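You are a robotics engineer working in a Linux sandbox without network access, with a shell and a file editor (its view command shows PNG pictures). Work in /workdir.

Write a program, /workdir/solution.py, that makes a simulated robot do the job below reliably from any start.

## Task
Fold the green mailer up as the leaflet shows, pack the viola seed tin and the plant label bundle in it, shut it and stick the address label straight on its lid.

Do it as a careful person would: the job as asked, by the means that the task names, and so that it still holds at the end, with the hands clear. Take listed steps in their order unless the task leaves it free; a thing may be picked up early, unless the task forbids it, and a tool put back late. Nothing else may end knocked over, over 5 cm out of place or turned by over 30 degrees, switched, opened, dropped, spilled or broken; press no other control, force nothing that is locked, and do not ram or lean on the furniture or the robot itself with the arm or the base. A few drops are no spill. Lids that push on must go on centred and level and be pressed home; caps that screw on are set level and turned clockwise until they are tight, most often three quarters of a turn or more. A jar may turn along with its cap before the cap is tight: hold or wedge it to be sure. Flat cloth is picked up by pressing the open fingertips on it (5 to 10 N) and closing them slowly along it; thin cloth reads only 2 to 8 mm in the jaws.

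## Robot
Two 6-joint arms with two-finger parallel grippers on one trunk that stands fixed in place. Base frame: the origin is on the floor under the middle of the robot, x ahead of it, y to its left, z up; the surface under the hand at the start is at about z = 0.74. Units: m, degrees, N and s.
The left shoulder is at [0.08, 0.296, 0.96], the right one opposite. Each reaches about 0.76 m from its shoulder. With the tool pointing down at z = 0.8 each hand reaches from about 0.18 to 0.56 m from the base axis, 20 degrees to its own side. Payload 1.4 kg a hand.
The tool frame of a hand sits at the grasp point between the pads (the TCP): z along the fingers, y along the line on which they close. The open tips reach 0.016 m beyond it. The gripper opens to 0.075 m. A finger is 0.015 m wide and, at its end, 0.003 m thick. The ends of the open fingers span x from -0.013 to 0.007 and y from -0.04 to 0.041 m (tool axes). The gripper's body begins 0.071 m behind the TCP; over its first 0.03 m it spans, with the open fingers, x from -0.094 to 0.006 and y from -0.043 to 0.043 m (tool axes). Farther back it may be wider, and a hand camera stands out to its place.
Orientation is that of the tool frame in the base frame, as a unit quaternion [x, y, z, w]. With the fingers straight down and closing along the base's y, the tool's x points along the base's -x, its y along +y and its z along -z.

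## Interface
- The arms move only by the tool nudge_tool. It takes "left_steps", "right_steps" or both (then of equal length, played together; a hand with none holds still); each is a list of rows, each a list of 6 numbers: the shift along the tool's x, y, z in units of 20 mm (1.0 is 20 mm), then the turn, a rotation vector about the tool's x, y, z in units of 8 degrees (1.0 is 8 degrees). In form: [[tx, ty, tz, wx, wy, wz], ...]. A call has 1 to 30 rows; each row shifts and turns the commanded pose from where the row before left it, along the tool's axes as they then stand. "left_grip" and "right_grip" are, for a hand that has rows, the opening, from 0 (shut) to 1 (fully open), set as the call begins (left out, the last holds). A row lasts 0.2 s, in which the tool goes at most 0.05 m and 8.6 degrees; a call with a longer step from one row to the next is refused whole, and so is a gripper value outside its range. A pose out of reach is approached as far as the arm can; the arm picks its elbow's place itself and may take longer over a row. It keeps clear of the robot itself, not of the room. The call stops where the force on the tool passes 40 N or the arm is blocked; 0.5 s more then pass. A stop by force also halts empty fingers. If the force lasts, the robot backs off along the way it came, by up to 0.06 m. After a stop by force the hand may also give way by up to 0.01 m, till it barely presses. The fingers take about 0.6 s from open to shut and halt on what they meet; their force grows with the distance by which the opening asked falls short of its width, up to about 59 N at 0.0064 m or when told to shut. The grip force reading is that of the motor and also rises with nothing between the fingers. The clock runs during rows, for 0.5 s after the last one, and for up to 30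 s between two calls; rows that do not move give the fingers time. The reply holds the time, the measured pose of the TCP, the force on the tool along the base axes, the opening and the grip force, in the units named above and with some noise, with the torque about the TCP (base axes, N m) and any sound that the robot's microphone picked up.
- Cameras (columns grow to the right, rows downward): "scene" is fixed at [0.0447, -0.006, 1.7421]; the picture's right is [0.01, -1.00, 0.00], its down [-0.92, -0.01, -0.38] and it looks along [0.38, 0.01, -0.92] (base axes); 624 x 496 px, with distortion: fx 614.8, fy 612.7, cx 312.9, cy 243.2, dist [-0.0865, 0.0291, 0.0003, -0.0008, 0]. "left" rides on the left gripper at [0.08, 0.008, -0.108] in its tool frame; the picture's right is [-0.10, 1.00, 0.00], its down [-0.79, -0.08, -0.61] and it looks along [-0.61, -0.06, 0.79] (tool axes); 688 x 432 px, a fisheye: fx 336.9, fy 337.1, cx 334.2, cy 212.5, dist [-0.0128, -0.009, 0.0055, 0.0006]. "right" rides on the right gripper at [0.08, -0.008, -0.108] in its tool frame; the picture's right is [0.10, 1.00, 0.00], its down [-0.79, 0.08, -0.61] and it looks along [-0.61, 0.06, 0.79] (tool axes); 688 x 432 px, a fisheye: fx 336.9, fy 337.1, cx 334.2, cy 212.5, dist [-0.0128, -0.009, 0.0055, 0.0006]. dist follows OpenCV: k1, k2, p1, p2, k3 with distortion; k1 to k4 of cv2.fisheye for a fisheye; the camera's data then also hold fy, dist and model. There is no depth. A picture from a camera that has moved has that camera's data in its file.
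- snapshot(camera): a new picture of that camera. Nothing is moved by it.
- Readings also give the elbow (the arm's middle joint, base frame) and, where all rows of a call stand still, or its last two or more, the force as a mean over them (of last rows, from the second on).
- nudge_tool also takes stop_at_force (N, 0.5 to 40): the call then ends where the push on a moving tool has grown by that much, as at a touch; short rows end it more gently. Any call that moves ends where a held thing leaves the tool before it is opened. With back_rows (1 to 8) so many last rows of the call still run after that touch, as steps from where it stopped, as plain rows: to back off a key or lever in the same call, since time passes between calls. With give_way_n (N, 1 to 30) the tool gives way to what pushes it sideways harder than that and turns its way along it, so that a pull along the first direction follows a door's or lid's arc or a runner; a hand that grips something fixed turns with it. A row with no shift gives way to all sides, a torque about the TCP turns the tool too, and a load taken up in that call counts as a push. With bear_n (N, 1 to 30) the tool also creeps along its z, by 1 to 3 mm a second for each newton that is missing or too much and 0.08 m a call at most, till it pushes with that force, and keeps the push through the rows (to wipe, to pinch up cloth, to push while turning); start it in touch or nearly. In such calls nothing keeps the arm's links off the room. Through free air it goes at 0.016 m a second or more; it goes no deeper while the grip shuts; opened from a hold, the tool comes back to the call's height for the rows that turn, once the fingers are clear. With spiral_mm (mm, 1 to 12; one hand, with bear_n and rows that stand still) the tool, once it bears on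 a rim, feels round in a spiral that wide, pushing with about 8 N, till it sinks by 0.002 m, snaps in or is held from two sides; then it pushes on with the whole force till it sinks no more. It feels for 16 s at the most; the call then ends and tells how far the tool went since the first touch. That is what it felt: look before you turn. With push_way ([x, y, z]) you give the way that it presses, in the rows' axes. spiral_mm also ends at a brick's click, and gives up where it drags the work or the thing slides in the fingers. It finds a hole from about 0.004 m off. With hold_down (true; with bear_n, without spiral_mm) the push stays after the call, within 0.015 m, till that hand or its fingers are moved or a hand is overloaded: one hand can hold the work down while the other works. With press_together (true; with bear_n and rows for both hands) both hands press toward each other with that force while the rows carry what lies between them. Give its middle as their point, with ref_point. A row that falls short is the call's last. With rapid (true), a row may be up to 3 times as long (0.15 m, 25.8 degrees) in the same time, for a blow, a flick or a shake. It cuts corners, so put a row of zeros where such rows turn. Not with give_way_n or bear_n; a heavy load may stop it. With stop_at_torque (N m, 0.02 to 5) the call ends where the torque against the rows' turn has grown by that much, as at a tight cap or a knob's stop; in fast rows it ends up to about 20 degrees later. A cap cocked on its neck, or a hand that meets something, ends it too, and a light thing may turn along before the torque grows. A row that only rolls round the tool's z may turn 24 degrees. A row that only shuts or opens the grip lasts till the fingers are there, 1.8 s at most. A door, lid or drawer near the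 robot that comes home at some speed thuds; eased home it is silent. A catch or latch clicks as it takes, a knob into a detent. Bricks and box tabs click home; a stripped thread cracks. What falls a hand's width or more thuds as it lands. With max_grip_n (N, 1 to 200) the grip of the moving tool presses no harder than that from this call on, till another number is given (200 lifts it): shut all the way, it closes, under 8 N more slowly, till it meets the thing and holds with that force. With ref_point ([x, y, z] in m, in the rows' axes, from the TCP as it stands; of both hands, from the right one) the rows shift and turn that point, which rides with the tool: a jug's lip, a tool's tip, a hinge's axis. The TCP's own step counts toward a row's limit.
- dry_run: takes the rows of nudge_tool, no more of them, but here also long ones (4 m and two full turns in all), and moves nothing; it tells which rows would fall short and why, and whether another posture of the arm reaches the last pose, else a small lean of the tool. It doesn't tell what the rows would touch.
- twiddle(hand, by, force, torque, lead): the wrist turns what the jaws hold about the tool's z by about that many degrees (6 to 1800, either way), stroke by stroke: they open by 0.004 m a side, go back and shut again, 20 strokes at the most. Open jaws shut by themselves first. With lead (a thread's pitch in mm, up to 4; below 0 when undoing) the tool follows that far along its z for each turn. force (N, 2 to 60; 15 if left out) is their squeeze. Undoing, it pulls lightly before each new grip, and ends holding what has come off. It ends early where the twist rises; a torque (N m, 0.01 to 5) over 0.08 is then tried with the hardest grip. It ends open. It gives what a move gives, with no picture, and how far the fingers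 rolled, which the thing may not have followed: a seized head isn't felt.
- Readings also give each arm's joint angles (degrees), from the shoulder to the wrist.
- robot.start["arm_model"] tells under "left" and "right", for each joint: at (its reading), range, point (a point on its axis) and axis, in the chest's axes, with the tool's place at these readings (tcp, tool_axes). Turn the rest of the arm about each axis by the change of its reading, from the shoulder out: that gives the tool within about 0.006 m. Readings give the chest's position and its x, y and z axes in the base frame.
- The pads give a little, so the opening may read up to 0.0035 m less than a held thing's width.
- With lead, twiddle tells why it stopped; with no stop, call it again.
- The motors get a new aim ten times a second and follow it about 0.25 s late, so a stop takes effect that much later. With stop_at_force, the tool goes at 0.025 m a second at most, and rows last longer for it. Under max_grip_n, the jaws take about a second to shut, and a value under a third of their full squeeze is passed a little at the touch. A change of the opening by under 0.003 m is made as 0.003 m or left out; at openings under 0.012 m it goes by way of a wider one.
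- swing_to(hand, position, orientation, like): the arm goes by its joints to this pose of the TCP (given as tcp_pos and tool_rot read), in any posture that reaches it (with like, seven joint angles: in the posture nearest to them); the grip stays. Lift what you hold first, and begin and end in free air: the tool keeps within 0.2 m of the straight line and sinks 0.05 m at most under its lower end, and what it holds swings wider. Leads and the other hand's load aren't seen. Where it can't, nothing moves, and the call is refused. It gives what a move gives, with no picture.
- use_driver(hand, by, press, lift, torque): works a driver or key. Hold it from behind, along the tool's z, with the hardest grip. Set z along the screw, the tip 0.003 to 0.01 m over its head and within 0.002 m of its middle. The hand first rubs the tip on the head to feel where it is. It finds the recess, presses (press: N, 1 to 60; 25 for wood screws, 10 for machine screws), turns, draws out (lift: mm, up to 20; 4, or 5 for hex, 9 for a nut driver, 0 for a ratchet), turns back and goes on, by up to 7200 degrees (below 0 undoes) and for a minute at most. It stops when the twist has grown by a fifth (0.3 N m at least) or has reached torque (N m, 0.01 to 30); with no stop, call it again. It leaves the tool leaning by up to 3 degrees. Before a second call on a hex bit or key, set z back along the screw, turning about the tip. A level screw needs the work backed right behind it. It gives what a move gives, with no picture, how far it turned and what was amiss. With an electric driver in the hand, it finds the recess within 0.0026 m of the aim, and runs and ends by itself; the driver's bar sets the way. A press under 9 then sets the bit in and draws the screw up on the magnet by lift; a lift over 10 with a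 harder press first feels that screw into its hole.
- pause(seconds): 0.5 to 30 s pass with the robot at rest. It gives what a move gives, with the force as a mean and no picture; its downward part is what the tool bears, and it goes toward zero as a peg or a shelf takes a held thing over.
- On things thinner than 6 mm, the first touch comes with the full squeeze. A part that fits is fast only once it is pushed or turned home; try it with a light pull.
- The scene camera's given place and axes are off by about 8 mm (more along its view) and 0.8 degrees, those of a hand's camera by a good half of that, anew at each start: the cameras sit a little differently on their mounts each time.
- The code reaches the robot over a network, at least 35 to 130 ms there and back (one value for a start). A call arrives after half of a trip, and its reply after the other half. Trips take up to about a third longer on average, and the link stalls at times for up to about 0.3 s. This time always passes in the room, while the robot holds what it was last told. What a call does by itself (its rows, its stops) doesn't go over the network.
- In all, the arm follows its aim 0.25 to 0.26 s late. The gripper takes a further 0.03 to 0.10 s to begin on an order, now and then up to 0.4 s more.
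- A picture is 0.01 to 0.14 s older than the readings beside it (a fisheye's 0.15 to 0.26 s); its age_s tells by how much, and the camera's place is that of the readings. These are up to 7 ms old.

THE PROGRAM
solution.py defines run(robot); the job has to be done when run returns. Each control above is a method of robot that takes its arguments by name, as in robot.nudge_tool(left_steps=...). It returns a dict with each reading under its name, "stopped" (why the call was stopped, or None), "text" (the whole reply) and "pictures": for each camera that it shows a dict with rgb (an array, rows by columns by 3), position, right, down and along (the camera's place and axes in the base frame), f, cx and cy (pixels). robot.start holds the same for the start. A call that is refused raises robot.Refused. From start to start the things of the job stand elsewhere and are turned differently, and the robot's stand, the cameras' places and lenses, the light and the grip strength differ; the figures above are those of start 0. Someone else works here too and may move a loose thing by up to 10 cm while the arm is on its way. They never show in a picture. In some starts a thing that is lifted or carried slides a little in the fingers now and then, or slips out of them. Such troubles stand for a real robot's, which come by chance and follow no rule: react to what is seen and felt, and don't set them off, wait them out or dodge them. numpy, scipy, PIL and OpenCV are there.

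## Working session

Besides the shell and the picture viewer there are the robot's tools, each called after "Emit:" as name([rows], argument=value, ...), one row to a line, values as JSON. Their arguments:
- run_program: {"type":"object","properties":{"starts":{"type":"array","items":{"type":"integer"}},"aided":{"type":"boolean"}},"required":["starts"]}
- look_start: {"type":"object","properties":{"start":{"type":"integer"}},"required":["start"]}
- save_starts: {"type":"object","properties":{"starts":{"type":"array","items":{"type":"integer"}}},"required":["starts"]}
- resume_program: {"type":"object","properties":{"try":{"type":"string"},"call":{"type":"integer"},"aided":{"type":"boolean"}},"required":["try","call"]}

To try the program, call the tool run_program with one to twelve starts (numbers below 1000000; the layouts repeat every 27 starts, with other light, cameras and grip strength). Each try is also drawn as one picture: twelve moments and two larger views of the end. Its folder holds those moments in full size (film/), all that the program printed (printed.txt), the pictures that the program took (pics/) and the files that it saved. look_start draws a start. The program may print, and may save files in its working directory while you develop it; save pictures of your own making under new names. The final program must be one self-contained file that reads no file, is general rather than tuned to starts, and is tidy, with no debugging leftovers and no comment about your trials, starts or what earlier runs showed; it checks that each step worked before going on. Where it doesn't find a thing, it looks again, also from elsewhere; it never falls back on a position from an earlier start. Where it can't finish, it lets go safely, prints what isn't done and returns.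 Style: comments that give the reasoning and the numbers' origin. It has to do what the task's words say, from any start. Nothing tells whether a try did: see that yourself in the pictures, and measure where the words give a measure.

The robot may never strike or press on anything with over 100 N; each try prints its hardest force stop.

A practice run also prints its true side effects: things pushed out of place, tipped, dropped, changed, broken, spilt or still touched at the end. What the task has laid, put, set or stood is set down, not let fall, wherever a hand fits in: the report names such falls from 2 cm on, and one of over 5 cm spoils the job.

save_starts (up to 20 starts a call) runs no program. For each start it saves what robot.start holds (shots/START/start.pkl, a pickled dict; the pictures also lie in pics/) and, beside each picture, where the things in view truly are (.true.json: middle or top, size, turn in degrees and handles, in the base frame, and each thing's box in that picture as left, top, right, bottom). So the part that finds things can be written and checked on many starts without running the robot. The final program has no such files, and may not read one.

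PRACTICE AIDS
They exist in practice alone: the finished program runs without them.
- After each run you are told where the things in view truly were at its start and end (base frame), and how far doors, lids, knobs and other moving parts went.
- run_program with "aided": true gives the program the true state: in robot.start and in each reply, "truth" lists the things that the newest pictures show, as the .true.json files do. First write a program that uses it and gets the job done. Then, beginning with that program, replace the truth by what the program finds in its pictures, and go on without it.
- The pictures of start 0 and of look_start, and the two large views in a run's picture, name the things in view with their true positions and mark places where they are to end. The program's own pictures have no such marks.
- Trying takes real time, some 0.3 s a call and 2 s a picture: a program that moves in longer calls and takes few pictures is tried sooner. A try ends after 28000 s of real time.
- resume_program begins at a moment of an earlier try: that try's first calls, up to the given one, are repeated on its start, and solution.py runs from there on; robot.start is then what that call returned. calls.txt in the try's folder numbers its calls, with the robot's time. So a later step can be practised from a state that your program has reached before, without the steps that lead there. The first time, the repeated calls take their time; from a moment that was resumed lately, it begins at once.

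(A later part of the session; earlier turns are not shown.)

```bash
cd /workdir && cat src/1_base.py src/2_vision.py
```

```text
"""Fold the green mailer, pack it, shut it and label it.

Lengths are in mm, forces in N and angles in degrees; only joint angles are in radians.

The mailer's frame has its origin under the middle of the floor panel, u toward the lid,
v to the left and z up. Every motion is written once, for the left hand in that frame, and
is mirrored in v for the right hand.
"""
import re
from collections import namedtuple
from contextlib import suppress
from copy import copy

import cv2
import numpy as np
from scipy import ndimage
from scipy.optimize import least_squares
from scipy.spatial import KDTree
from scipy.spatial.transform import Rotation

X, Y, Z = np.eye(3)
MIRROR = np.diag([1.0, -1.0, 1.0])
DOWN = np.diag([-1.0, 1.0, -1.0])  # fingers down, closing along v, camera toward the robot
TABLE_Z = 740.0


class Trouble(Exception):
    """A step did not go as meant."""


# ---------------------------------------------------------------------------- geometry

def vec(*values):
    return np.array(values, float)


def norm(v):
    return np.linalg.norm(v, axis=-1)


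def unit(v):
    v = np.asarray(v, float)
    return v / (norm(v)[..., None] + 1e-12)


def rotation(rotvec):
    x, y, z = rotvec
    angle = np.sqrt(x * x + y * y + z * z) + 1e-12
    k = np.array([[0, -z, y], [z, 0, -x], [-y, x, 0]]) / angle
    return np.eye(3) + np.sin(angle) * k + (1 - np.cos(angle)) * k @ k


def rotvec_of(matrix):
    return Rotation.from_matrix(matrix).as_rotvec()


def about(axis, degrees):
    return rotation(axis * np.radians(degrees))


def flat_frame(x, y, yaw, z=TABLE_Z):
    """Origin and axes of something that lies level."""
    return vec(x, y, z), about(Z, yaw)


def grid(*ticks):
    return np.stack(np.meshgrid(*ticks, indexing='ij'), -1).reshape(-1, len(ticks)).astype(float)


def leaning(along_u, along_v, yaw=0):
    """Tool down, turned by yaw, its fingers then swung toward +u and +v by these angles."""
    return rotation(np.radians([along_v, -along_u, 0])) @ about(Z, yaw) @ DOWN


def pointing(fingers, closing):
    """Tool with its fingers along one direction, closing as nearly as can be along the other."""
    z = unit(fingers)
    y = unit(closing - z * (closing @ z))
    return np.stack([np.cross(y, z), y, z], 1)


# ---------------------------------------------------------------------------- the mailer

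THICKNESS = 2.8
FLOOR_U, FLOOR_V = 53.5, 93.3  # the creases round the floor
LID_U, TUCK_U = 114.2, 218.2  # where lid and tuck flap begin
EAR_V, WING_V = 90.0, 81.7  # where ears and lid wings begin
INNER_V, RIM_V = 161.2, 219.0  # where the inner side wall begins and ends

Panel = namedtuple('Panel', 'parent crease outward outline')


def build_panels():
    """The flat blank, as measured in rectified pictures. The right half's names end in _r."""
    def whole(*left):
        return list(left) + [(u, -v) for u, v in reversed(left)]

    panels = {
        'floor': Panel(None, None, None, whole((FLOOR_U, FLOOR_V), (-FLOOR_U, FLOOR_V))),
        'front': Panel('floor', -FLOOR_U * X, -X, whole((-FLOOR_U, EAR_V), (-113.5, EAR_V))),
        'back': Panel('floor', FLOOR_U * X, X, whole((LID_U, EAR_V), (FLOOR_U, EAR_V))),
        'lid': Panel('back', LID_U * X, X, whole((TUCK_U, WING_V), (LID_U, WING_V))),
        'tuck': Panel('lid', TUCK_U * X, X, whole((272.4, 58), (267, 72), (254, 77), (TUCK_U, 77))),
    }
    ear = [(56, EAR_V), (111.5, EAR_V), (110, 114), (95.5, 138), (56, 138)]
    sides = {
        'front_ear': ('front', EAR_V, [(-u, v) for u, v in reversed(ear)]),
        'back_ear': ('back', EAR_V, ear),
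        'wing': ('lid', WING_V, [(117, WING_V), (210.5, WING_V), (192.5, 133.7), (160, 133.7),
                                 (141.5, 120.5), (125, 103.5), (117.5, 90)]),
        'outer': ('floor', FLOOR_V, [(-54.7, FLOOR_V), (54.7, FLOOR_V), (54.7, 154.3), (-54.7, 154.3)]),
        'top': ('outer', 154.3, [(-50.3, 154.3), (50.3, 154.3), (50.3, INNER_V), (-50.3, INNER_V)]),
        'inner': ('top', INNER_V, [(-50.3, INNER_V), (50.3, INNER_V), (47.5, RIM_V), (-47.5, RIM_V)]),
    }
    for name, (parent, v, outline) in sides.items():
        panels[name] = Panel(parent, v * Y, Y, outline)
        panels[name + '_r'] = Panel(parent + '_r' if parent in sides else parent, -v * Y, -Y,
                                    [(a, -b) for a, b in reversed(outline)])
    return panels


PANELS = build_panels()
NAMES = list(PANELS)
CREASES = NAMES[1:]


def lineage(name):
    return [] if name is None else lineage(PANELS[name].parent) + [name]


def folded(name, angles):
    """The shift and turn that take a panel from the flat blank to its folded place."""
    panel = PANELS[name]
    if panel.parent is None:
        return np.zeros(3), np.eye(3)
    shift, turn = folded(panel.parent, angles)
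    hinge = panel.crease + THICKNESS / 2 * Z
    fold = about(vec(panel.outward[1], -panel.outward[0], 0), angles.get(name, 0))
    return shift + turn @ (hinge - fold @ hinge), turn @ fold


def spot(name, u, v, z=THICKNESS / 2, **angles):
    """Where the blank's point (u, v, z) of that panel is at these crease angles."""
    shift, turn = folded(name, angles)
    return shift + turn @ vec(u, v, z)


def facing(name, **angles):
    """The normal of the panel's inner face."""
    return folded(name, angles)[1][:, 2]


def filling(outline, spacing):
    """Evenly spread points inside an outline."""
    corners = np.array(outline, np.float32)
    ticks = [np.arange(low + spacing / 2, high, spacing) for low, high in zip(corners.min(0), corners.max(0))]
    inside = [p for p in grid(*ticks) if cv2.pointPolygonTest(corners, tuple(p), True) > 3]
    return np.array([[*p, THICKNESS / 2] for p in inside]).reshape(-1, 3)


class Mailer:
    """Where the mailer lies and how far each crease is folded."""

    # Every outline is padded to eight edges, so that all panels fit in one array.
    EDGES = np.array([[[(*p.outline[(i + k) % len(p.outline)], THICKNESS / 2) for k in (0, 1)]
                       for i in range(8)] for p in PANELS.values()])
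    DOTS = [filling(p.outline, 16) for p in PANELS.values()]
    CARRIES = {crease: np.array([crease in lineage(name) for name in NAMES]) for crease in CREASES}

    def __init__(self, pose, angles=None):
        self.pose = np.array(pose, float)  # x, y, yaw
        self.angles = {**dict.fromkeys(CREASES, 0.0), **(angles or {})}
        self.frame = origin, axes = flat_frame(*self.pose)
        places = [folded(name, self.angles) for name in NAMES]
        self.shifts = np.array([origin + axes @ shift for shift, _ in places])
        self.turns = np.array([axes @ turn for _, turn in places])
        self.edges = self.shifts[:, None, None] + np.einsum('pij,pekj->peki', self.turns, self.EDGES)

    def with_angles(self, **angles):
        return Mailer(self.pose, {**self.angles, **angles})

    def dots(self):
        return np.vstack([shift + dots @ turn.T for shift, turn, dots in zip(self.shifts, self.turns, self.DOTS)])

    def hinge(self, crease):
        i, panel = NAMES.index(crease), PANELS[crease]
        return (self.shifts[i] + self.turns[i] @ (panel.crease + THICKNESS / 2 * Z),
                self.turns[i] @ np.cross(panel.outward, Z))


# ---------------------------------------------------------------------------- pictures

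# Colours are divided by the table's, which takes out the light and the camera's cast. The card
# then reads as below, and anything grey, such as a hand, as a multiple of (1, 1.08, 1.26).
CARD_COLOUR = vec(0.39, 0.73, 0.60)
EXCESS_GREEN = vec(-0.69, 1, -0.31)  # gives zero on both table and grey, 0.275 on the card


def sample(image, pixels, outside=0.0):
    return ndimage.map_coordinates(image, [pixels[..., 1], pixels[..., 0]], order=1, cval=outside)


def ridges(image, steepness):
    """Edge points to a fraction of a pixel, with the direction in which the image rises."""
    slope = np.stack([cv2.Sobel(image, cv2.CV_32F, *d, scale=1 / 8) for d in ((1, 0), (0, 1))], -1)
    size = norm(slope)
    rows, columns = np.nonzero(size > steepness)
    pixels, uphill, here = np.c_[columns, rows].astype(float), unit(slope[rows, columns]), size[rows, columns]
    before, after = sample(size, pixels - uphill), sample(size, pixels + uphill)
    peak = (here >= before) & (here > after)
    shift = (before - after)[peak] / (before - 2 * here + after)[peak] / 2
    return pixels[peak] + shift[:, None] * uphill[peak], uphill[peak]


class Picture:
    """One picture with its camera's place; eye and axes are corrected by the calibration."""

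    def __init__(self, shot, table_colour=None):
        self.focal, self.middle = vec(shot['f'], shot.get('fy', shot['f'])), vec(shot['cx'], shot['cy'])
        self.fisheye = shot.get('model') == 'fisheye'
        self.lens = np.array(shot.get('dist', np.zeros(5)), float)
        self.eye = 1000 * np.array(shot['position'], float)
        self.axes = Rotation.from_matrix(np.array([shot['right'], shot['down'], shot['along']]).T).as_matrix()
        self.told = self.eye, self.axes
        rgb = cv2.GaussianBlur(shot['rgb'].astype(np.float32), (0, 0), 0.9)
        self.table_colour = self.guess_table_colour(rgb) if table_colour is None else table_colour
        self.rgb = (rgb / self.table_colour).astype(np.float32)
        red, green, blue = np.moveaxis(self.rgb, -1, 0)
        self.excess = (self.rgb @ EXCESS_GREEN).astype(np.float32)
        greenness, blueness = self.excess / (green + 0.08), (blue - red) / (blue + red + 0.05)
        self.card = greenness > 0.17  # half the card's
        self.table = (abs(greenness) < 0.07) & (abs(blueness) < 0.055) & (green > 0.35) & (green < 1.4)
        # Where the mailer surely is not. Pale things count only from a hand: from above they may be an arm.
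        self.behind = self.table | ((green > 1.3) & ~self.card & self.fisheye)
        self.background = cv2.erode(self.behind.astype(np.uint8), np.ones((5, 5), np.uint8))
        # The leaflet's green drawings are small patches of their own.
        labels, sizes = cv2.connectedComponentsWithStats(self.card.astype(np.uint8))[1:3]
        self.mailer = self.card & (sizes[labels, cv2.CC_STAT_AREA] > (1500 if self.fisheye else 700))
        self.outline = None

    @staticmethod
    def guess_table_colour(rgb):
        """The card is green under any cast. It suggests the table's colour, which is then sought nearby."""
        colours = rgb[::3, ::3].reshape(-1, 3) + 1
        card = colours[colours @ EXCESS_GREEN > 0.25 * colours[:, 1] + 3]
        if len(card) < 100:
            raise Trouble('no green card in view')
        guess = np.median(card, 0) / CARD_COLOUR
        for spread in (0.06, 0.04, 0.04):
            ratio = np.log(colours / guess)
            shade = ratio.mean(1)
            near = (abs(shade) < 0.3) & (norm(ratio - shade[:, None]) < spread)
            guess = np.median(colours[near], 0) if near.sum() > 100 else guess
        return guess

    def bend(self, flat):
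        """The lens: ideal image coordinates (angles, in a fisheye) to real ones."""
        r2, k = (flat ** 2).sum(-1, keepdims=True), self.lens
        if self.fisheye:
            return flat * (1 + r2 * (k[0] + r2 * (k[1] + r2 * (k[2] + r2 * k[3]))))
        skew = k[[3, 2]]
        return flat * (1 + r2 * (k[0] + r2 * (k[1] + r2 * k[4])) + 2 * (flat @ skew)[..., None]) + r2 * skew

    def pixels(self, points):
        seen = (points - self.eye) @ self.axes
        if self.fisheye:
            flat = unit(seen[..., :2]) * np.arctan2(norm(seen[..., :2]), seen[..., 2])[..., None]
        else:
            flat = seen[..., :2] / np.maximum(seen[..., 2:], 1)
        return self.bend(np.clip(flat, -1.6, 1.6)) * self.focal + self.middle

    def rays(self, pixels):
        """Unit rays in the camera's own axes."""
        flat = real = (pixels - self.middle) / self.focal
        for _ in range(8):
            flat = flat + real - self.bend(flat)
        if self.fisheye:
            angle = norm(flat)[..., None]
            return np.concatenate([unit(flat) * np.sin(angle), np.cos(angle)], -1)
        return unit(np.concatenate([flat, np.ones_like(flat[..., :1])], -1))

    def lookup(self, image, points):
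        """The image's values where these points show, and zero out of view."""
        column, row = np.moveaxis(np.rint(self.pixels(points)).astype(int), -1, 0)
        inside = (column >= 0) & (column < image.shape[1]) & (row >= 0) & (row < image.shape[0])
        values = image[row * inside, column * inside]
        values[~inside] = 0
        return values

    def card_edges(self, most=450):
        """Rays through the card's edges, the direction across each, and which of them are firm.

        Card against background is firm: it must be the mailer's outline. Card against card may be
        an edge or a shadow. Card against anything else may be a hand in front of it, and is left out.
        """
        if self.outline is None:
            card, behind = self.mailer.astype(np.float32), self.behind.astype(np.float32)
            pixels, inward = ridges(self.excess, 0.025)
            within, beyond = pixels + 2.5 * inward, pixels - 3.5 * inward
            firm = (sample(card, within) > 0.9) & (sample(behind, beyond) > 0.9) & (sample(behind, beyond - 2 * inward) > 0.5)
            folds, uphill = ridges(np.log(self.rgb[..., 1] + 0.25), 0.03)
            inner = (sample(card, folds + 4 * uphill) > 0.9) & (sample(card, folds - 4 * uphill) > 0.9)
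            groups = [np.c_[pixels, inward][firm], np.c_[folds, uphill][inner]]
            groups = [g[np.linspace(0, len(g) - 1, min(len(g), most)).astype(int)] for g in groups]
            found = np.vstack(groups)
            rays = self.rays(found[:, :2])
            along = self.rays(found[:, :2] + found[:, [3, 2]] * [-1, 1])
            self.outline = rays, unit(np.cross(rays, along)), np.arange(len(found)) < len(groups[0])
        return self.outline


Match = namedtuple('Match', 'gap normal ray depth panel firm')


def match_edges(mailer, picture, eye, axes):
    """Pair each edge point with an edge of the model; gap is how far it lies outside that edge.

    With the eye, an edge spans a plane, and a convex panel shows where a ray is inside all of its
    planes. That holds for any lens.
    """
    rays, across, firm = picture.card_edges()
    rays, across, each = rays @ axes.T, across @ axes.T, np.arange(len(rays))
    normals = mailer.turns[:, :, 2]
    ends = mailer.edges - eye
    height = (ends[:, 0, 0] * normals).sum(1)
    ends = ends - (np.sign(height)[:, None] * normals * THICKNESS / 2)[:, None, None]  # the face in view
    planes = unit(np.cross(ends[:, :, 0], ends[:, :, 1])) * -np.sign(height)[:, None, None]
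    beyond = np.einsum('ni,pei->npe', rays, planes, optimize=True)
    edge, outside = beyond.argmax(2), beyond.max(2)
    # Seen edge-on, the planes leave an endless sliver: a cone round the panel cuts it off.
    corners = unit(ends[:, :, 0])
    axis = unit(corners.sum(1))
    width = np.arccos(np.einsum('pei,pi->pe', corners, axis).min(1))
    outside = np.maximum(outside, np.arccos(np.clip(rays @ axis.T, -1, 1)) - width - 0.003)
    a, b = np.moveaxis(ends[np.arange(len(NAMES)), edge], 2, 0)
    normal = planes[np.arange(len(NAMES)), edge]
    depth = norm(np.cross(a, b)) / (norm(np.cross(rays[:, None], b - a)) + 1e-9)
    depth = np.minimum(depth, np.maximum(norm(a), norm(b)))
    gap = outside * depth
    cover = np.where(gap < -3, abs(height / (rays @ normals.T + 1e-9)), np.inf).min(1)
    hidden = depth > cover[:, None] + 6
    askew = abs(np.einsum('npi,ni->np', normal, across)) < 0.9
    loose = abs(gap) + 1000 * (hidden | askew)
    panel = np.where(firm, outside.argmin(1), loose.argmin(1))
    gap = np.where(firm | (loose[each, panel] < 1000), gap[each, panel], 1000)
    return Match(gap, normal[each, panel], rays, depth[each, panel], panel, firm)


def edge_noise(match, picture):
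    """Half a pixel from the picture and 0.7 mm from the model's outline."""
    return np.hypot(0.7, 0.5 * match.depth / picture.focal[0])


Fit = namedtuple('Fit', 'mailer cameras weight')


def fit_mailer(mailer, pictures, pose_doubt, angle_doubts, camera_doubt, reaches, firm_only=False):
    """Robust Gauss-Newton on the edges for the mailer's pose, some creases and a small shift and
    turn of each camera. The doubts are the priors' spreads; reaches say from how far an edge
    pulls in each round. weight is the inverse covariance of the unknowns, in that order.
    """
    creases = list(angle_doubts)
    first = 3 + len(creases)
    prior = 1 / np.r_[pose_doubt, list(angle_doubts.values()), np.tile(np.repeat(camera_doubt, 3), len(pictures))] ** 2
    change, start, degree = np.zeros(len(prior)), mailer, np.radians(1)
    for reach in reaches:
        weight, pull = np.diag(prior), prior * change
        cameras = change[first:].reshape(-1, 6)
        for i, (picture, camera) in enumerate(zip(pictures, cameras)):
            eye = picture.eye + camera[:3]
            m = match_edges(mailer, picture, eye, rotation(degree * camera[3:]) @ picture.axes)
            points = eye + m.ray * m.depth[:, None]
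            slope = np.zeros((len(points), len(prior)))
            slope[:, :2] = -m.normal[:, :2]
            slope[:, 2] = -degree * np.cross(points - mailer.frame[0], m.normal)[:, 2]
            for k, crease in enumerate(creases):
                hinge, axis = mailer.hinge(crease)
                slope[:, 3 + k] = -degree * (np.cross(points - hinge, m.normal) @ axis) * Mailer.CARRIES[crease][m.panel]
            slope[:, first + 6 * i:first + 6 * i + 6] = np.c_[m.normal, degree * np.cross(points - eye, m.normal)]
            noise = edge_noise(m, picture)
            scale = np.maximum(np.where(m.firm, reach, min(reach, 4)), 2 * noise)
            # Neighbouring points share their errors, so ten of them count as one.
            trust = np.where(m.firm, 0.1, 0 if firm_only else 0.04) / (1 + (m.gap / scale) ** 2) ** 2 / (scale / 2) ** 2
            weight += slope.T @ (slope * trust[:, None])
            pull += slope.T @ (trust * m.gap)
        change -= np.linalg.solve(weight, pull)
        mailer = Mailer(start.pose + change[:3],
                        {**start.angles, **{c: start.angles[c] + d for c, d in zip(creases, change[3:])}})
    return Fit(mailer, change[first:].reshape(-1, 6), weight)


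def search_pose(mailer, pictures, poses):
    """Of these poses, the one that puts most of the model on card and least of it on the table."""
    origin, axes = mailer.frame
    dots = (mailer.dots()[::3] - origin) @ axes
    scores = np.zeros(len(poses))
    for picture in pictures:
        votes = picture.card.astype(np.int8) - picture.table
        for yaw in np.unique(poses[:, 2]):
            these = poses[:, 2] == yaw
            points = (dots @ about(Z, yaw).T + TABLE_Z * Z) + (poses[these] * [1, 1, 0])[:, None]
            scores[these] += picture.lookup(votes, points).mean(1)
    return Mailer(poses[scores.argmax()], mailer.angles), scores.max()
```

```bash
cd /workdir && cat src/3_arm.py src/4_rig.py
```

```text
# ---------------------------------------------------------------------------- the arms

# From robot.start['arm_model']: a turret, three pitch joints, a swing out of the arm's plane
# and a roll. Counted as below, both arms are the same.
SHOULDER, UPPER_ARM, FOREARM, WRIST = 20.0, 264.0, 252.4, 73.9
ELBOW_KINK = np.radians(13.76)  # the elbow's reading when the arm is straight
WRIST_TO_TCP = vec(44, 0, 166.4)
JOINT_LOW = np.radians([-146, -86, 18, -86.5, -86.5, -116.5])
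JOINT_HIGH = np.radians([146, 116, 173, 86.5, 86.5, 116.5])
# Measured by pressing on the table and by reversing: the joints' stiffness (N mm a radian), how
# far weight pulls each past its aim and how far friction leaves it behind.
JOINT_STIFFNESS = 1000 * vec(64, 64, 64, 16, 10, 7.7)
JOINT_SAG = np.radians([0, 0.18, 0.22, -0.1, 0, 0])
JOINT_LAG = np.radians([0.23, 0.25, 0.57, 0.58, 0.45, 0.35])
SHOULDER_LAG = np.radians(0.0008)  # more per mm of lever of elbow, wrist and hand together

TIP = vec(-3, 0, 15.5)  # between the ends of the fingers, in tool axes
OPEN = 75.0
# The hand's bulk as balls, in tool axes with their radii: body, wrist and camera.
HAND_BALLS = np.array([[-65, 0, -95, 42], [-20, 0, -95, 42], [-44, 0, -160, 33], [88, 0, -118, 25]])
MOTOR_RADIUS = 30
FINGER_BALLS = [(-3, 1, 10, 7), (-17, 4, -24, 17)]  # y is counted from the pad
# The robot keeps a fatter hull than that off its own trunk. These balls fit where dry runs fall short.
GUARD_BALLS = np.array([[85, 0, -115, 33], [-53, 0, -50, 87], [-33, 0, 0, 63], [-47, 0, -169, 50]])


def linkage(q):
    """The TCP, the tool's axes, and a point and the axis of each joint, from the arm's base."""
    turret = rotation(Z * q[0])
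    upper, fore, wrist = (turret @ rotation(Y * a) for a in (q[1], q[1] + q[2] - ELBOW_KINK, q[1] + q[2] + q[3]))
    tool = wrist @ rotation(-X * q[4]) @ rotation(Z * q[5])
    points = np.cumsum([0 * X, SHOULDER * turret[:, 0], UPPER_ARM * upper[:, 2], FOREARM * fore[:, 2],
                        WRIST * wrist[:, 2], 0 * X], 0)
    axes = np.array([Z, turret[:, 1], turret[:, 1], turret[:, 1], -wrist[:, 0], tool[:, 2]])
    return points[-1] + tool @ WRIST_TO_TCP, tool, points, axes


def posture(tcp, tool):
    """The inverse of linkage with the elbow up, for one pose or many. Too far a pose gives an
    elbow angle below the straight arm's."""
    centre = tcp - tool @ WRIST_TO_TCP
    turret = np.arctan2(centre[..., 1], centre[..., 0])
    outward = np.stack([np.cos(turret), np.sin(turret), 0 * turret], -1)
    sideways = np.cross(Z, outward)
    x, y, z = np.moveaxis(tool, -1, 0)
    pitch = np.arctan2((z * outward).sum(-1), z[..., 2]) % (2 * np.pi)
    swing = np.arcsin(np.clip((z * sideways).sum(-1), -1, 1))
    swing_axis = -np.cos(pitch)[..., None] * outward + np.sin(pitch)[..., None] * Z
    roll = np.arctan2((y * swing_axis).sum(-1), -(x * swing_axis).sum(-1))
    out, up = norm(centre[..., :2]) - SHOULDER - WRIST * np.sin(pitch), centre[..., 2] - WRIST * np.cos(pitch)
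    cosine = (out ** 2 + up ** 2 - UPPER_ARM ** 2 - FOREARM ** 2) / (2 * UPPER_ARM * FOREARM)
    bend = np.arccos(np.clip(cosine, -1, 1))
    shoulder = np.arctan2(out, up) - np.arctan2(FOREARM * np.sin(bend), UPPER_ARM + FOREARM * np.cos(bend))
    elbow = bend + ELBOW_KINK
    return np.stack([turret, shoulder, elbow - 2 * np.maximum(cosine - 1, 0), pitch - shoulder - elbow, swing, roll], -1)


def leeway(q):
    """Degrees from the nearer end of each joint's range."""
    return np.degrees(np.minimum(q - JOINT_LOW, JOINT_HIGH - q))


def chest_guards(tcp, tool):
    return tcp + GUARD_BALLS[:, :3] @ tool.T


# A step of a path: the fingertips' place, the tool's axes, the force they are to exert and the
# number of rows. What is left out stays as it was.
To = namedtuple('To', 'point turn push rows', defaults=(None,) * 4)


class Arm:
    """One arm: its calibration, its readings, and the commands that get its fingertips to a place."""

    # Spreads of the calibration's unknowns, from the robot's description: six joint offsets,
    # then shift and turn of the arm's base and of the camera on its mount (mm and radians).
    DOUBT = np.repeat([0.05, 0.05, 5, 0.015, 4, 0.01], 3)

    def __init__(self, name, start):
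        self.name, self.suffix = name, '' if name == 'left' else '_r'
        self.mirror = np.eye(3) if name == 'left' else MIRROR
        joints = 1000 * (np.array(start['arm_model'][name]['point']) + start['chest position'])
        self.base = vec(*joints[0, :2], joints[1, 2])
        self.errors = np.zeros(18)
        self.read(start)
        tcp, tool = self.reading
        eye, axes = Picture(start['pictures'][name], np.ones(3)).told
        self.mount = tool.T @ (eye - tcp), tool.T @ axes
        self.resync()

    def own(self, name):
        """The panel of that name on this arm's side."""
        return name + self.suffix if name + self.suffix in PANELS else name

    def read(self, reply):
        self.reading = (1000 * np.array(reply[self.name + '_tcp_pos']),
                        Rotation.from_quat(reply[self.name + '_tool_rot']).as_matrix())
        self.q = posture(self.reading[0] - self.base, self.reading[1])
        self.gap, self.squeeze = 1000 * reply[self.name + '_finger_gap'], reply[self.name + '_grip_force']

    def resync(self, sent=None):
        """Aim at where the hand is. After a stop the robot's command is that pose too."""
        self.sent, self.aim_q, self.aim = sent or self.reading, self.q, self.true_pose(self.q)
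        self.push, self.heading = np.zeros(3), np.zeros(6)

    def told_pose(self, q):
        tcp, tool = linkage(q)[:2]
        return self.base + tcp, tool

    def true_pose(self, q, errors=None):
        errors = self.errors if errors is None else errors
        tcp, tool = linkage(q + errors[:6])[:2]
        tilt = rotation(errors[9:12])
        return self.base + errors[6:9] + tilt @ tcp, tilt @ tool

    def true_camera(self, q, errors=None):
        errors = self.errors if errors is None else errors
        tcp, tool = self.true_pose(q, errors)
        return tcp + tool @ (self.mount[0] + errors[12:15]), tool @ rotation(errors[15:]) @ self.mount[1]

    def motor(self, tcp, tool):
        """The middle of the motor that stands out from the wrist, away from the shoulder."""
        centre = tcp - tool @ WRIST_TO_TCP
        return centre + 70 * unit(np.cross(tool[..., 2], np.cross(Z, centre - self.base)))

    def balls(self, q):
        """The hand's balls in the room, then those of the wrist's motor and of the forearm."""
        tcp, tool = self.true_pose(q)
        forearm = self.base + np.linspace(*linkage(q + self.errors[:6])[2][2:4], 4)
        return (np.vstack([tcp + HAND_BALLS[:, :3] @ tool.T, self.motor(tcp, tool), forearm]),
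                np.r_[HAND_BALLS[:, 3], MOTOR_RADIUS, np.full(4, 36)])

    def chest_room(self, guards):
        """From the guard balls to the trunk's beam and to this arm's own column on it."""
        def corner(out, up):
            return np.hypot(np.maximum(out, 0), np.maximum(up, 0)) + np.minimum(np.maximum(out, up), 0)

        beam = corner(guards[..., 0] - 152, guards[..., 2] - 846)
        column = corner(norm(guards[..., :2] - self.base[:2]) - 42, guards[..., 2] - 988)
        return (np.minimum(beam, column) - GUARD_BALLS[:, 3]).min(-1)

    def joints_at(self, step, frame, tip=TIP):
        """The joints for a step of a path, whether or not they are within their range."""
        end, tool, _ = self.goal(step, frame, self.mirror @ tip)
        return self.joints_for(end - tool @ self.mirror @ tip, tool)

    def joints_of(self, picture):
        """The joints' readings at a picture, which follow from its camera's told place."""
        tool = picture.told[1] @ self.mount[1].T
        return posture(picture.told[0] - tool @ self.mount[0] - self.base, tool)

    def joints_for(self, tcp, tool):
        tilt = rotation(self.errors[9:12])
        return posture((tcp - self.base - self.errors[6:9]) @ tilt, tilt.T @ tool) - self.errors[:6]

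    def deflection(self, q, push, tip):
        """How far beyond q the soft joints must be asked to go for that push. A hand that trails
        its command by some 150 mm counts as blocked, so far out the push is cut short."""
        tcp, tool, points, axes = linkage(q + self.errors[:6])
        levers = np.cross(axes, tcp + tool @ tip - points)
        change = levers @ push / JOINT_STIFFNESS
        return change * 125 / max(125, norm(change @ levers))

    def solve(self, point, tool, tip, push):
        """Joints that put the tip on the point. At their ends and at the trunk the tool's attitude gives way."""
        def crowding(q):
            return max(0, 8 - self.chest_room(chest_guards(*self.told_pose(q + self.deflection(q, push, tip)))))

        def misses(q):
            tcp, turned = self.true_pose(q)
            return np.r_[tcp + turned @ tip - point, 10 * rotvec_of(turned @ tool.T), crowding(q) / 3]

        q = self.joints_for(point - tool @ tip, tool)
        if leeway(q).min() > 0 and not crowding(q):
            return q
        best = least_squares(misses, np.clip(q, JOINT_LOW + 0.01, JOINT_HIGH - 0.01), bounds=(JOINT_LOW, JOINT_HIGH),
                             ftol=1e-4)
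        if norm(best.fun[:3]) > 5:
            raise Trouble(f'the {self.name} hand cannot reach that far')
        return best.x

    def command(self, q, push, tip):
        """The pose to ask for so that the joints come to rest at q and exert that push."""
        self.heading = np.clip(self.heading + (q - self.aim_q) / np.radians(0.15), -1, 1)
        self.aim_q = q
        tcp, tool, points, _ = linkage(q)
        levers = norm(np.array([points[2], points[3], tcp - tool @ vec(44, 0, 100)])[:, :2] - points[1, :2]).sum()
        lag = JOINT_LAG + np.eye(6)[1] * SHOULDER_LAG * levers
        return self.told_pose(np.clip(q - JOINT_SAG + lag * self.heading + self.deflection(q, push, tip),
                                      JOINT_LOW - 0.015, JOINT_HIGH + 0.015))

    def goal(self, step, frame, tip):
        """The tip's place, the tool's axes and the push at the end of a step, in the base frame."""
        origin, axes = frame[0], frame[1] @ self.mirror
        return (self.aim[0] + self.aim[1] @ tip if step.point is None else origin + axes @ step.point,
                self.aim[1] if step.turn is None else axes @ step.turn @ self.mirror,
                self.push if step.push is None else axes @ (step.push * np.ones(3)))

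    def plan(self, steps, frame, tip, stride):
        """One command a row. The tip goes straight; the attitude goes the way of the joints."""
        tip, commands = self.mirror @ tip, []
        for step in steps:
            start, q0, push0 = self.aim[0] + self.aim[1] @ tip, self.aim_q, self.push
            end, tool, push = self.goal(step, frame, tip)
            q1 = self.solve(end, tool, tip, push)
            rows = step.rows or int(np.ceil(max(norm(end - start) / stride, np.degrees(abs(q1 - q0).max()) / 8,
                                                norm(rotvec_of(tool @ self.aim[1].T)) / np.radians(6.5),
                                                norm(push - push0) / 5, 1) - 1e-6))
            for t in np.arange(1, rows + 1) / rows:
                force = push0 + t * (push - push0)
                q = q1 if t == 1 else self.solve(start + t * (end - start), self.true_pose(q0 + t * (q1 - q0))[1], tip, force)
                commands.append(self.command(q, force, tip))
            self.aim, self.push = (end - tool @ tip, tool), push
        return commands

    def local(self, pose, frame, tip):
        axes = frame[1] @ self.mirror
        return (pose[0] + pose[1] @ self.mirror @ tip - frame[0]) @ axes, axes.T @ pose[1] @ self.mirror


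# ---------------------------------------------------------------------------- moving and looking

class Rig:
    """The two arms and three cameras, and what is known of the mailer."""

    def __init__(self, robot):
        self.robot = robot
        self.left, self.right = self.arms = Arm('left', robot.start), Arm('right', robot.start)
        self.scene_error = np.zeros(6)
        self.table_colours = {}
        self.mailer = None
        self.sounds = ''

    def call(self, control, **arguments):
        try:
            reply = getattr(self.robot, control)(**arguments)
        except self.robot.Refused as refusal:
            raise Trouble(f'{control} was refused: {refusal}') from refusal
        if 'left_tcp_pos' in reply:
            for arm in self.arms:
                arm.read(reply)
            self.sounds += ' '.join(re.findall('heard: (.*)', reply['text'])) + ' '
        return reply

    def other(self, arm):
        return self.right if arm is self.left else self.left

    def settle(self, arm):
        """Rows are relative, so the robot's command has to be known: this sets it to where the hand is."""
        arm.resync()
        self.call('swing_to', hand=arm.name, position=(arm.sent[0] / 1000).tolist(),
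                  orientation=Rotation.from_matrix(arm.sent[1]).as_quat().tolist())

    def move(self, paths, frame=None, tip=TIP, stride=20, gap=None, squeeze=200, still=0):
        """Play a path for one arm or for both, in the mailer's frame unless another is given."""
        plans = {arm: arm.plan(steps or [To()], frame or self.mailer.frame, tip, stride) for arm, steps in paths.items()}
        length = max(map(len, plans.values())) + still
        queue = [{arm: plan[min(i, len(plan) - 1)] for arm, plan in plans.items()} for i in range(length)]
        options = {} if gap is None else {arm.name + '_grip': gap / OPEN for arm in paths}
        # Lifting the limit on the squeeze while opening jerks what is held, so it is only set to close.
        if gap is not None and all(gap <= max(arm.gap, 0) for arm in paths):
            options['max_grip_n'] = squeeze
        stops = 0
        while queue:
            rows, sources, poses = self.rows_for(queue)
            reply = self.call('nudge_tool', **options, **{arm.name + '_steps': rows[arm] for arm in rows})
            if reply['stopped']:
                stops += 1
                row = self.after_stop(reply['stopped'], paths, stops)
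                # A stop takes the push out of both hands, so both are sent their commands again.
                queue = [{**{arm: arm.sent for arm in self.arms}, **entry} for entry in queue[sources[min(row, len(sources)) - 1]:]]
                for arm in self.arms:
                    arm.sent = arm.reading
            else:
                queue, options = queue[sources[self.rows_done(reply['text'], poses) - 1] + 1:], {}

    def after_stop(self, reason, moving, stops):
        """The row to go on from, if the stop was harmless: card that only shifted in the jaws, a single
        jolt to the hand that holds the mailer, or a hand that counts as blocked by what it is meant to push."""
        where = re.search(r'row (\d+) \((left|right) hand\): the (held|force|arm)', reason)
        if where:
            arm = getattr(self, where.group(2))
            harmless = {'held': arm.gap > 0.8 and stops < 5, 'force': arm not in moving and stops < 2,
                        'arm': arm.push.any() and stops < 2}
            if harmless[where.group(3)]:
                return int(where.group(1))
        for arm in self.arms:
            arm.resync()
        raise Trouble('a move ' + reason.split(';')[0])

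    def rows_done(self, text, poses):
        """A row that falls short ends the call, and the command stays where that row got to. With
        the soft joints' long way to a push, a little short only means a little less force."""
        shortfalls = re.findall(r'(left|right) hand out of reach.*?row (\d+).*?short by ([\d.]+) m', text)
        done = min([int(row) for _, row, _ in shortfalls] + [len(commands) - 1 for commands in poses.values()])
        for arm, commands in poses.items():
            short = sum(1000 * float(metres) for name, _, metres in shortfalls if name == arm.name)
            (tcp0, tool0), (tcp1, tool1) = commands[done - 1:done + 1]
            share = max(0, 1 - short / (norm(tcp1 - tcp0) + 1e-9))
            arm.sent = tcp0 + share * (tcp1 - tcp0), tool0 @ rotation(share * rotvec_of(tool0.T @ tool1))
        if any(float(metres) > 0.025 for _, _, metres in shortfalls):
            raise Trouble('a move fell short')
        return done

    @staticmethod
    def rows_for(queue):
        """As much of the queue as fits in one call: the rows, the entry that each comes from, and
        the commanded poses before and after each."""
        rows, sources, poses = {arm: [] for arm in queue[0]}, [], {arm: [arm.sent] for arm in queue[0]}
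        for i, entry in enumerate(queue):
            changes = {arm: (tcp - arm.sent[0], rotvec_of(arm.sent[1].T @ tool)) for arm, (tcp, tool) in entry.items()}
            # A row may go 50 mm and 8.6 degrees, and a call may have 30 rows.
            count = 1 + int(max(max(norm(shift) / 49, np.degrees(norm(turn)) / 8.5) for shift, turn in changes.values()))
            if len(sources) + count > 30:
                break
            for arm, (shift, turn) in changes.items():
                for _ in range(count):
                    tcp, tool = poses[arm][-1]
                    rows[arm].append((np.r_[shift @ tool / 20, np.degrees(turn) / 8] / count).tolist())
                    poses[arm].append((tcp + shift / count, tool @ rotation(turn / count)))
                arm.sent = entry[arm]
            sources += [i] * count
        return rows, sources, poses

    def go(self, arm, *steps, **options):
        self.move({arm: steps}, **options)

    def check(self, ok, complaint):
        if not ok:
            raise Trouble(complaint)

    def pinch(self, arm, squeeze, *steps, between=(1, 6.5), frame=None):
        """Shut the jaws, which takes a second under a limit. One layer of card reads 2 to 3.5 mm."""
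        self.go(arm, *steps, frame=frame, gap=0, squeeze=squeeze, still=2 if steps else 5)
        self.mark('pinched')
        self.check(between[0] < arm.gap < between[1], f'the {arm.name} jaws shut on {arm.gap:.1f} mm')

    def hold_still(self, arm, seconds):
        """Give the crease in these jaws time to set."""
        self.mark('top')
        self.check(arm.gap > 1, f'the card slipped from the {arm.name} jaws')
        self.wait(seconds)

    def wait(self, seconds):
        self.call('pause', seconds=seconds)

    def mark(self, tag):
        pass

    def at(self, arm, tip=TIP, frame=None):
        """Where the fingertips are, in the arm's own mirrored frame."""
        return arm.local(arm.true_pose(arm.q), frame or self.mailer.frame, tip)[0]

    def aimed_at(self, arm, tip=TIP, frame=None):
        return arm.local(arm.aim, frame or self.mailer.frame, tip)[0]

    def picture(self, camera, shot=None):
        picture = Picture(shot or self.call('snapshot', camera=camera)['pictures'][camera], self.table_colours.get(camera))
        picture.arm = {arm.name: arm for arm in self.arms}.get(camera)
        self.place_camera(picture)
        return picture

    def camera_of(self, picture, errors):
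        if picture.arm:
            return picture.arm.true_camera(picture.arm.joints_of(picture), errors)
        return picture.told[0] + errors[:3], rotation(errors[3:]) @ picture.told[1]

    def place_camera(self, picture):
        picture.eye, picture.axes = self.camera_of(picture, picture.arm.errors if picture.arm else self.scene_error)

    # ------------------------------------------------------------------------ calibration

    def park(self, *arms):
        """Out to the side and above everything on the table."""
        self.move({arm: [To(vec(260, 340, 190), leaning(5, 0))] for arm in arms}, frame=flat_frame(0, 0, 0), stride=45)

    def find_blank(self):
        """From the scene camera, and once more with the arms out of its way if that is unclear."""
        for attempt in range(3):
            try:
                picture = self.picture('scene')
                poses = grid(np.arange(180, 580, 14), np.arange(-320, 321, 14), np.arange(-55, 56, 5))
                mailer, score = search_pose(Mailer((0, 0, 0)), [picture], poses)
                if score > 0.45:
                    self.mailer = fit_mailer(mailer, [picture], (20, 20, 8), {}, (0.1, 0.01), (20, 12, 8, 5, 3), True).mailer
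                    return picture
            except Trouble:
                pass
            self.move({arm: [To(vec(260 - 60 * attempt, 380 + 50 * attempt, 200), leaning(5, 10))] for arm in self.arms},
                      frame=flat_frame(0, 0, 0), stride=45)
        raise Trouble('the flat mailer was not found')

    def camera_slopes(self, arm, q):
        """How the hand camera's place depends on the calibration's unknowns, each scaled by its spread."""
        eye, axes = arm.true_camera(q)
        moved = [arm.true_camera(q, arm.errors + 0.01 * change) for change in np.diag(Arm.DOUBT)]
        return 100 * np.array([np.r_[e - eye, 250 * rotvec_of(a @ axes.T)] for e, a in moved]).T

    def calibration_postures(self, arm, lens, count=11):
        """Postures that see much of the blank's outline and together tell most about the arm."""
        rng, (origin, axes) = np.random.default_rng(0), self.mailer.frame
        corners = self.mailer.edges[:, :, 0].reshape(-1, 3)
        corners = corners[norm(corners - origin) > 120]
        candidates = []
        for _ in range(3000):
            tool = leaning(rng.uniform(-10, 45), rng.uniform(-50, 20), rng.uniform(-120, 120))
            tool = axes @ arm.mirror @ tool @ arm.mirror
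            q = arm.joints_for(origin + axes @ arm.mirror @ rng.uniform((-60, -30, 110), (130, 130, 170)), tool)
            if tool[2, 2] > -0.6 or leeway(q).min() < 11.5:
                continue
            lens.eye, lens.axes = arm.true_camera(q)
            pixels = lens.pixels(corners)
            # The hand fills the picture's lower part, and the chest plate reaches out to x = 110.
            seen = (abs(pixels[:, 0] - lens.middle[0]) < 290) & (pixels[:, 1] > 20) & (pixels[:, 1] < 300)
            if seen.mean() > 0.6 and min(lens.eye[0], arm.true_pose(q)[0][0] - 130 * tool[0, 2]) > 215 and len(candidates) < 120:
                candidates.append((q, self.camera_slopes(arm, q)))
        chosen, known = [], np.eye(18)
        while candidates and len(chosen) < count:
            q, slopes = candidates.pop(np.argmax([np.linalg.slogdet(known + s.T @ s)[1] for _, s in candidates]))
            known += slopes.T @ slopes
            chosen.append(q)
        route = [arm.q]
        while chosen:
            route.append(chosen.pop(np.argmin([abs(q - route[-1]).max() for q in chosen])))
        return route[1:]

    def sight(self, picture, doubt):
        """The camera's place in the blank's frame as this picture tells it, and its weights; or None."""
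        self.place_camera(picture)
        reaches = [r for r in (40, 30, 20, 14, 10, 7, 5, 3, 2, 2) if r <= 8 * doubt]
        fit = fit_mailer(self.mailer, [picture], (1e-3,) * 3, {}, (4 * doubt, doubt), reaches, True)
        eye, axes = picture.eye + fit.cameras[0, :3], rotation(np.radians(fit.cameras[0, 3:])) @ picture.axes
        match = match_edges(self.mailer, picture, eye, axes)
        fits = (abs(match.gap) < 2 * edge_noise(match, picture))[match.firm]
        if fits.sum() < 120 or fits.mean() < 0.7:
            return None
        # A hand rests about 0.6 mm and 0.15 degrees off any calibration.
        spread = np.linalg.inv(fit.weight[3:, 3:]) + np.diag(np.repeat([0.6, 0.15], 3) ** 2) * (picture.arm is not None)
        origin, turn = self.mailer.frame
        return picture, (eye - origin) @ turn, turn.T @ axes, np.linalg.cholesky(np.linalg.inv(spread)).T

    def adjust(self, sights):
        """The errors of both arms and of the scene camera, and the blank's pose, that fit all sights."""
        doubt = np.r_[Arm.DOUBT, Arm.DOUBT, np.repeat([10, 0.012], 3), 100, 100, 20]
        slots = {self.left: slice(0, 18), self.right: slice(18, 36), None: slice(36, 42)}
        centre = np.r_[np.zeros(42), self.mailer.pose]
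        unknowns = np.r_[self.left.errors, self.right.errors, self.scene_error, self.mailer.pose]

        def miss(sight, values):
            picture, eye, axes, weights = sight
            origin, turn = flat_frame(*values[42:])
            expected = self.camera_of(picture, values[slots[picture.arm]])
            return weights @ np.r_[expected[0] - origin - turn @ eye, np.degrees(rotvec_of(expected[1] @ (turn @ axes).T))]

        for round_ in range(3):
            weight, pull = np.eye(45), (unknowns - centre) / doubt
            for sight in sights:
                now, slope = miss(sight, unknowns), np.zeros((6, 45))
                for k in np.r_[slots[sight[0].arm], 42:45]:
                    slope[:, k] = 1000 * (miss(sight, unknowns + np.eye(45)[k] * doubt / 1000) - now)
                trust = 1 / (1 + now @ now / 30) if round_ else 1
                weight += trust * slope.T @ slope
                pull += trust * slope.T @ now
            unknowns -= doubt * np.linalg.solve(weight, pull)
        self.left.errors, self.right.errors, self.scene_error = (unknowns[s] for s in slots.values())
        self.mailer = Mailer(unknowns[42:])
        return np.array([norm(miss(sight, unknowns)) for sight in sights])

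    def calibrate(self):
        """The hands are some degrees and so a centimetre or two from where they read. The flat
        blank is a target of known shape: each hand looks at it from many postures."""
        for arm in self.arms:
            self.settle(arm)
        for _ in range(3):
            pictures = [self.find_blank()]
            self.table_colours['scene'] = pictures[0].table_colour
            self.park(*self.arms)
            pictures.append(self.picture('scene'))
            sights = list(filter(None, [self.sight(p, 5) for p in pictures]))
            for arm in self.arms:
                lens = Picture(self.robot.start['pictures'][arm.name], np.ones(3))
                for i, q in enumerate(self.calibration_postures(arm, lens)):
                    # By the joints' readings, so that the path does not change as the calibration grows.
                    arm.aim = arm.true_pose(arm.aim_q)
                    tcp, tool = arm.true_pose(q)
                    self.go(arm, To(arm.mirror @ tcp, arm.mirror @ tool @ arm.mirror), frame=flat_frame(0, 0, 0, 0),
                            tip=0 * TIP, stride=45, gap=OPEN, still=1)
                    pictures.append(self.picture(arm.name))
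                    sights += filter(None, [self.sight(pictures[-1], 5)])
                    if i in (0, 3):
                        self.adjust(sights)
                    if i % 4 == 1:  # the arm now hides another part of the table
                        pictures.append(self.picture('scene'))
                self.table_colours[arm.name] = np.median([p.table_colour for p in pictures if p.arm is arm], 0)
                arm.aim = arm.true_pose(arm.aim_q)
                self.park(arm)
                pictures.append(self.picture('scene'))
                self.adjust(sights)
            sights = list(filter(None, [self.sight(p, 1) for p in pictures]))
            misses = self.adjust(sights)
            for arm in self.arms:
                arm.aim = arm.true_pose(arm.aim_q)
            for picture in pictures:
                self.place_camera(picture)
            # Sights that disagree mean that the blank was moved meanwhile.
            agreeing = [sight[0].arm for sight, miss in zip(sights, misses) if miss < 7]
            if min(map(agreeing.count, self.arms)) >= 8 and agreeing.count(None) >= 3:
                return pictures
        raise Trouble('the arms could not be calibrated on the blank')
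```

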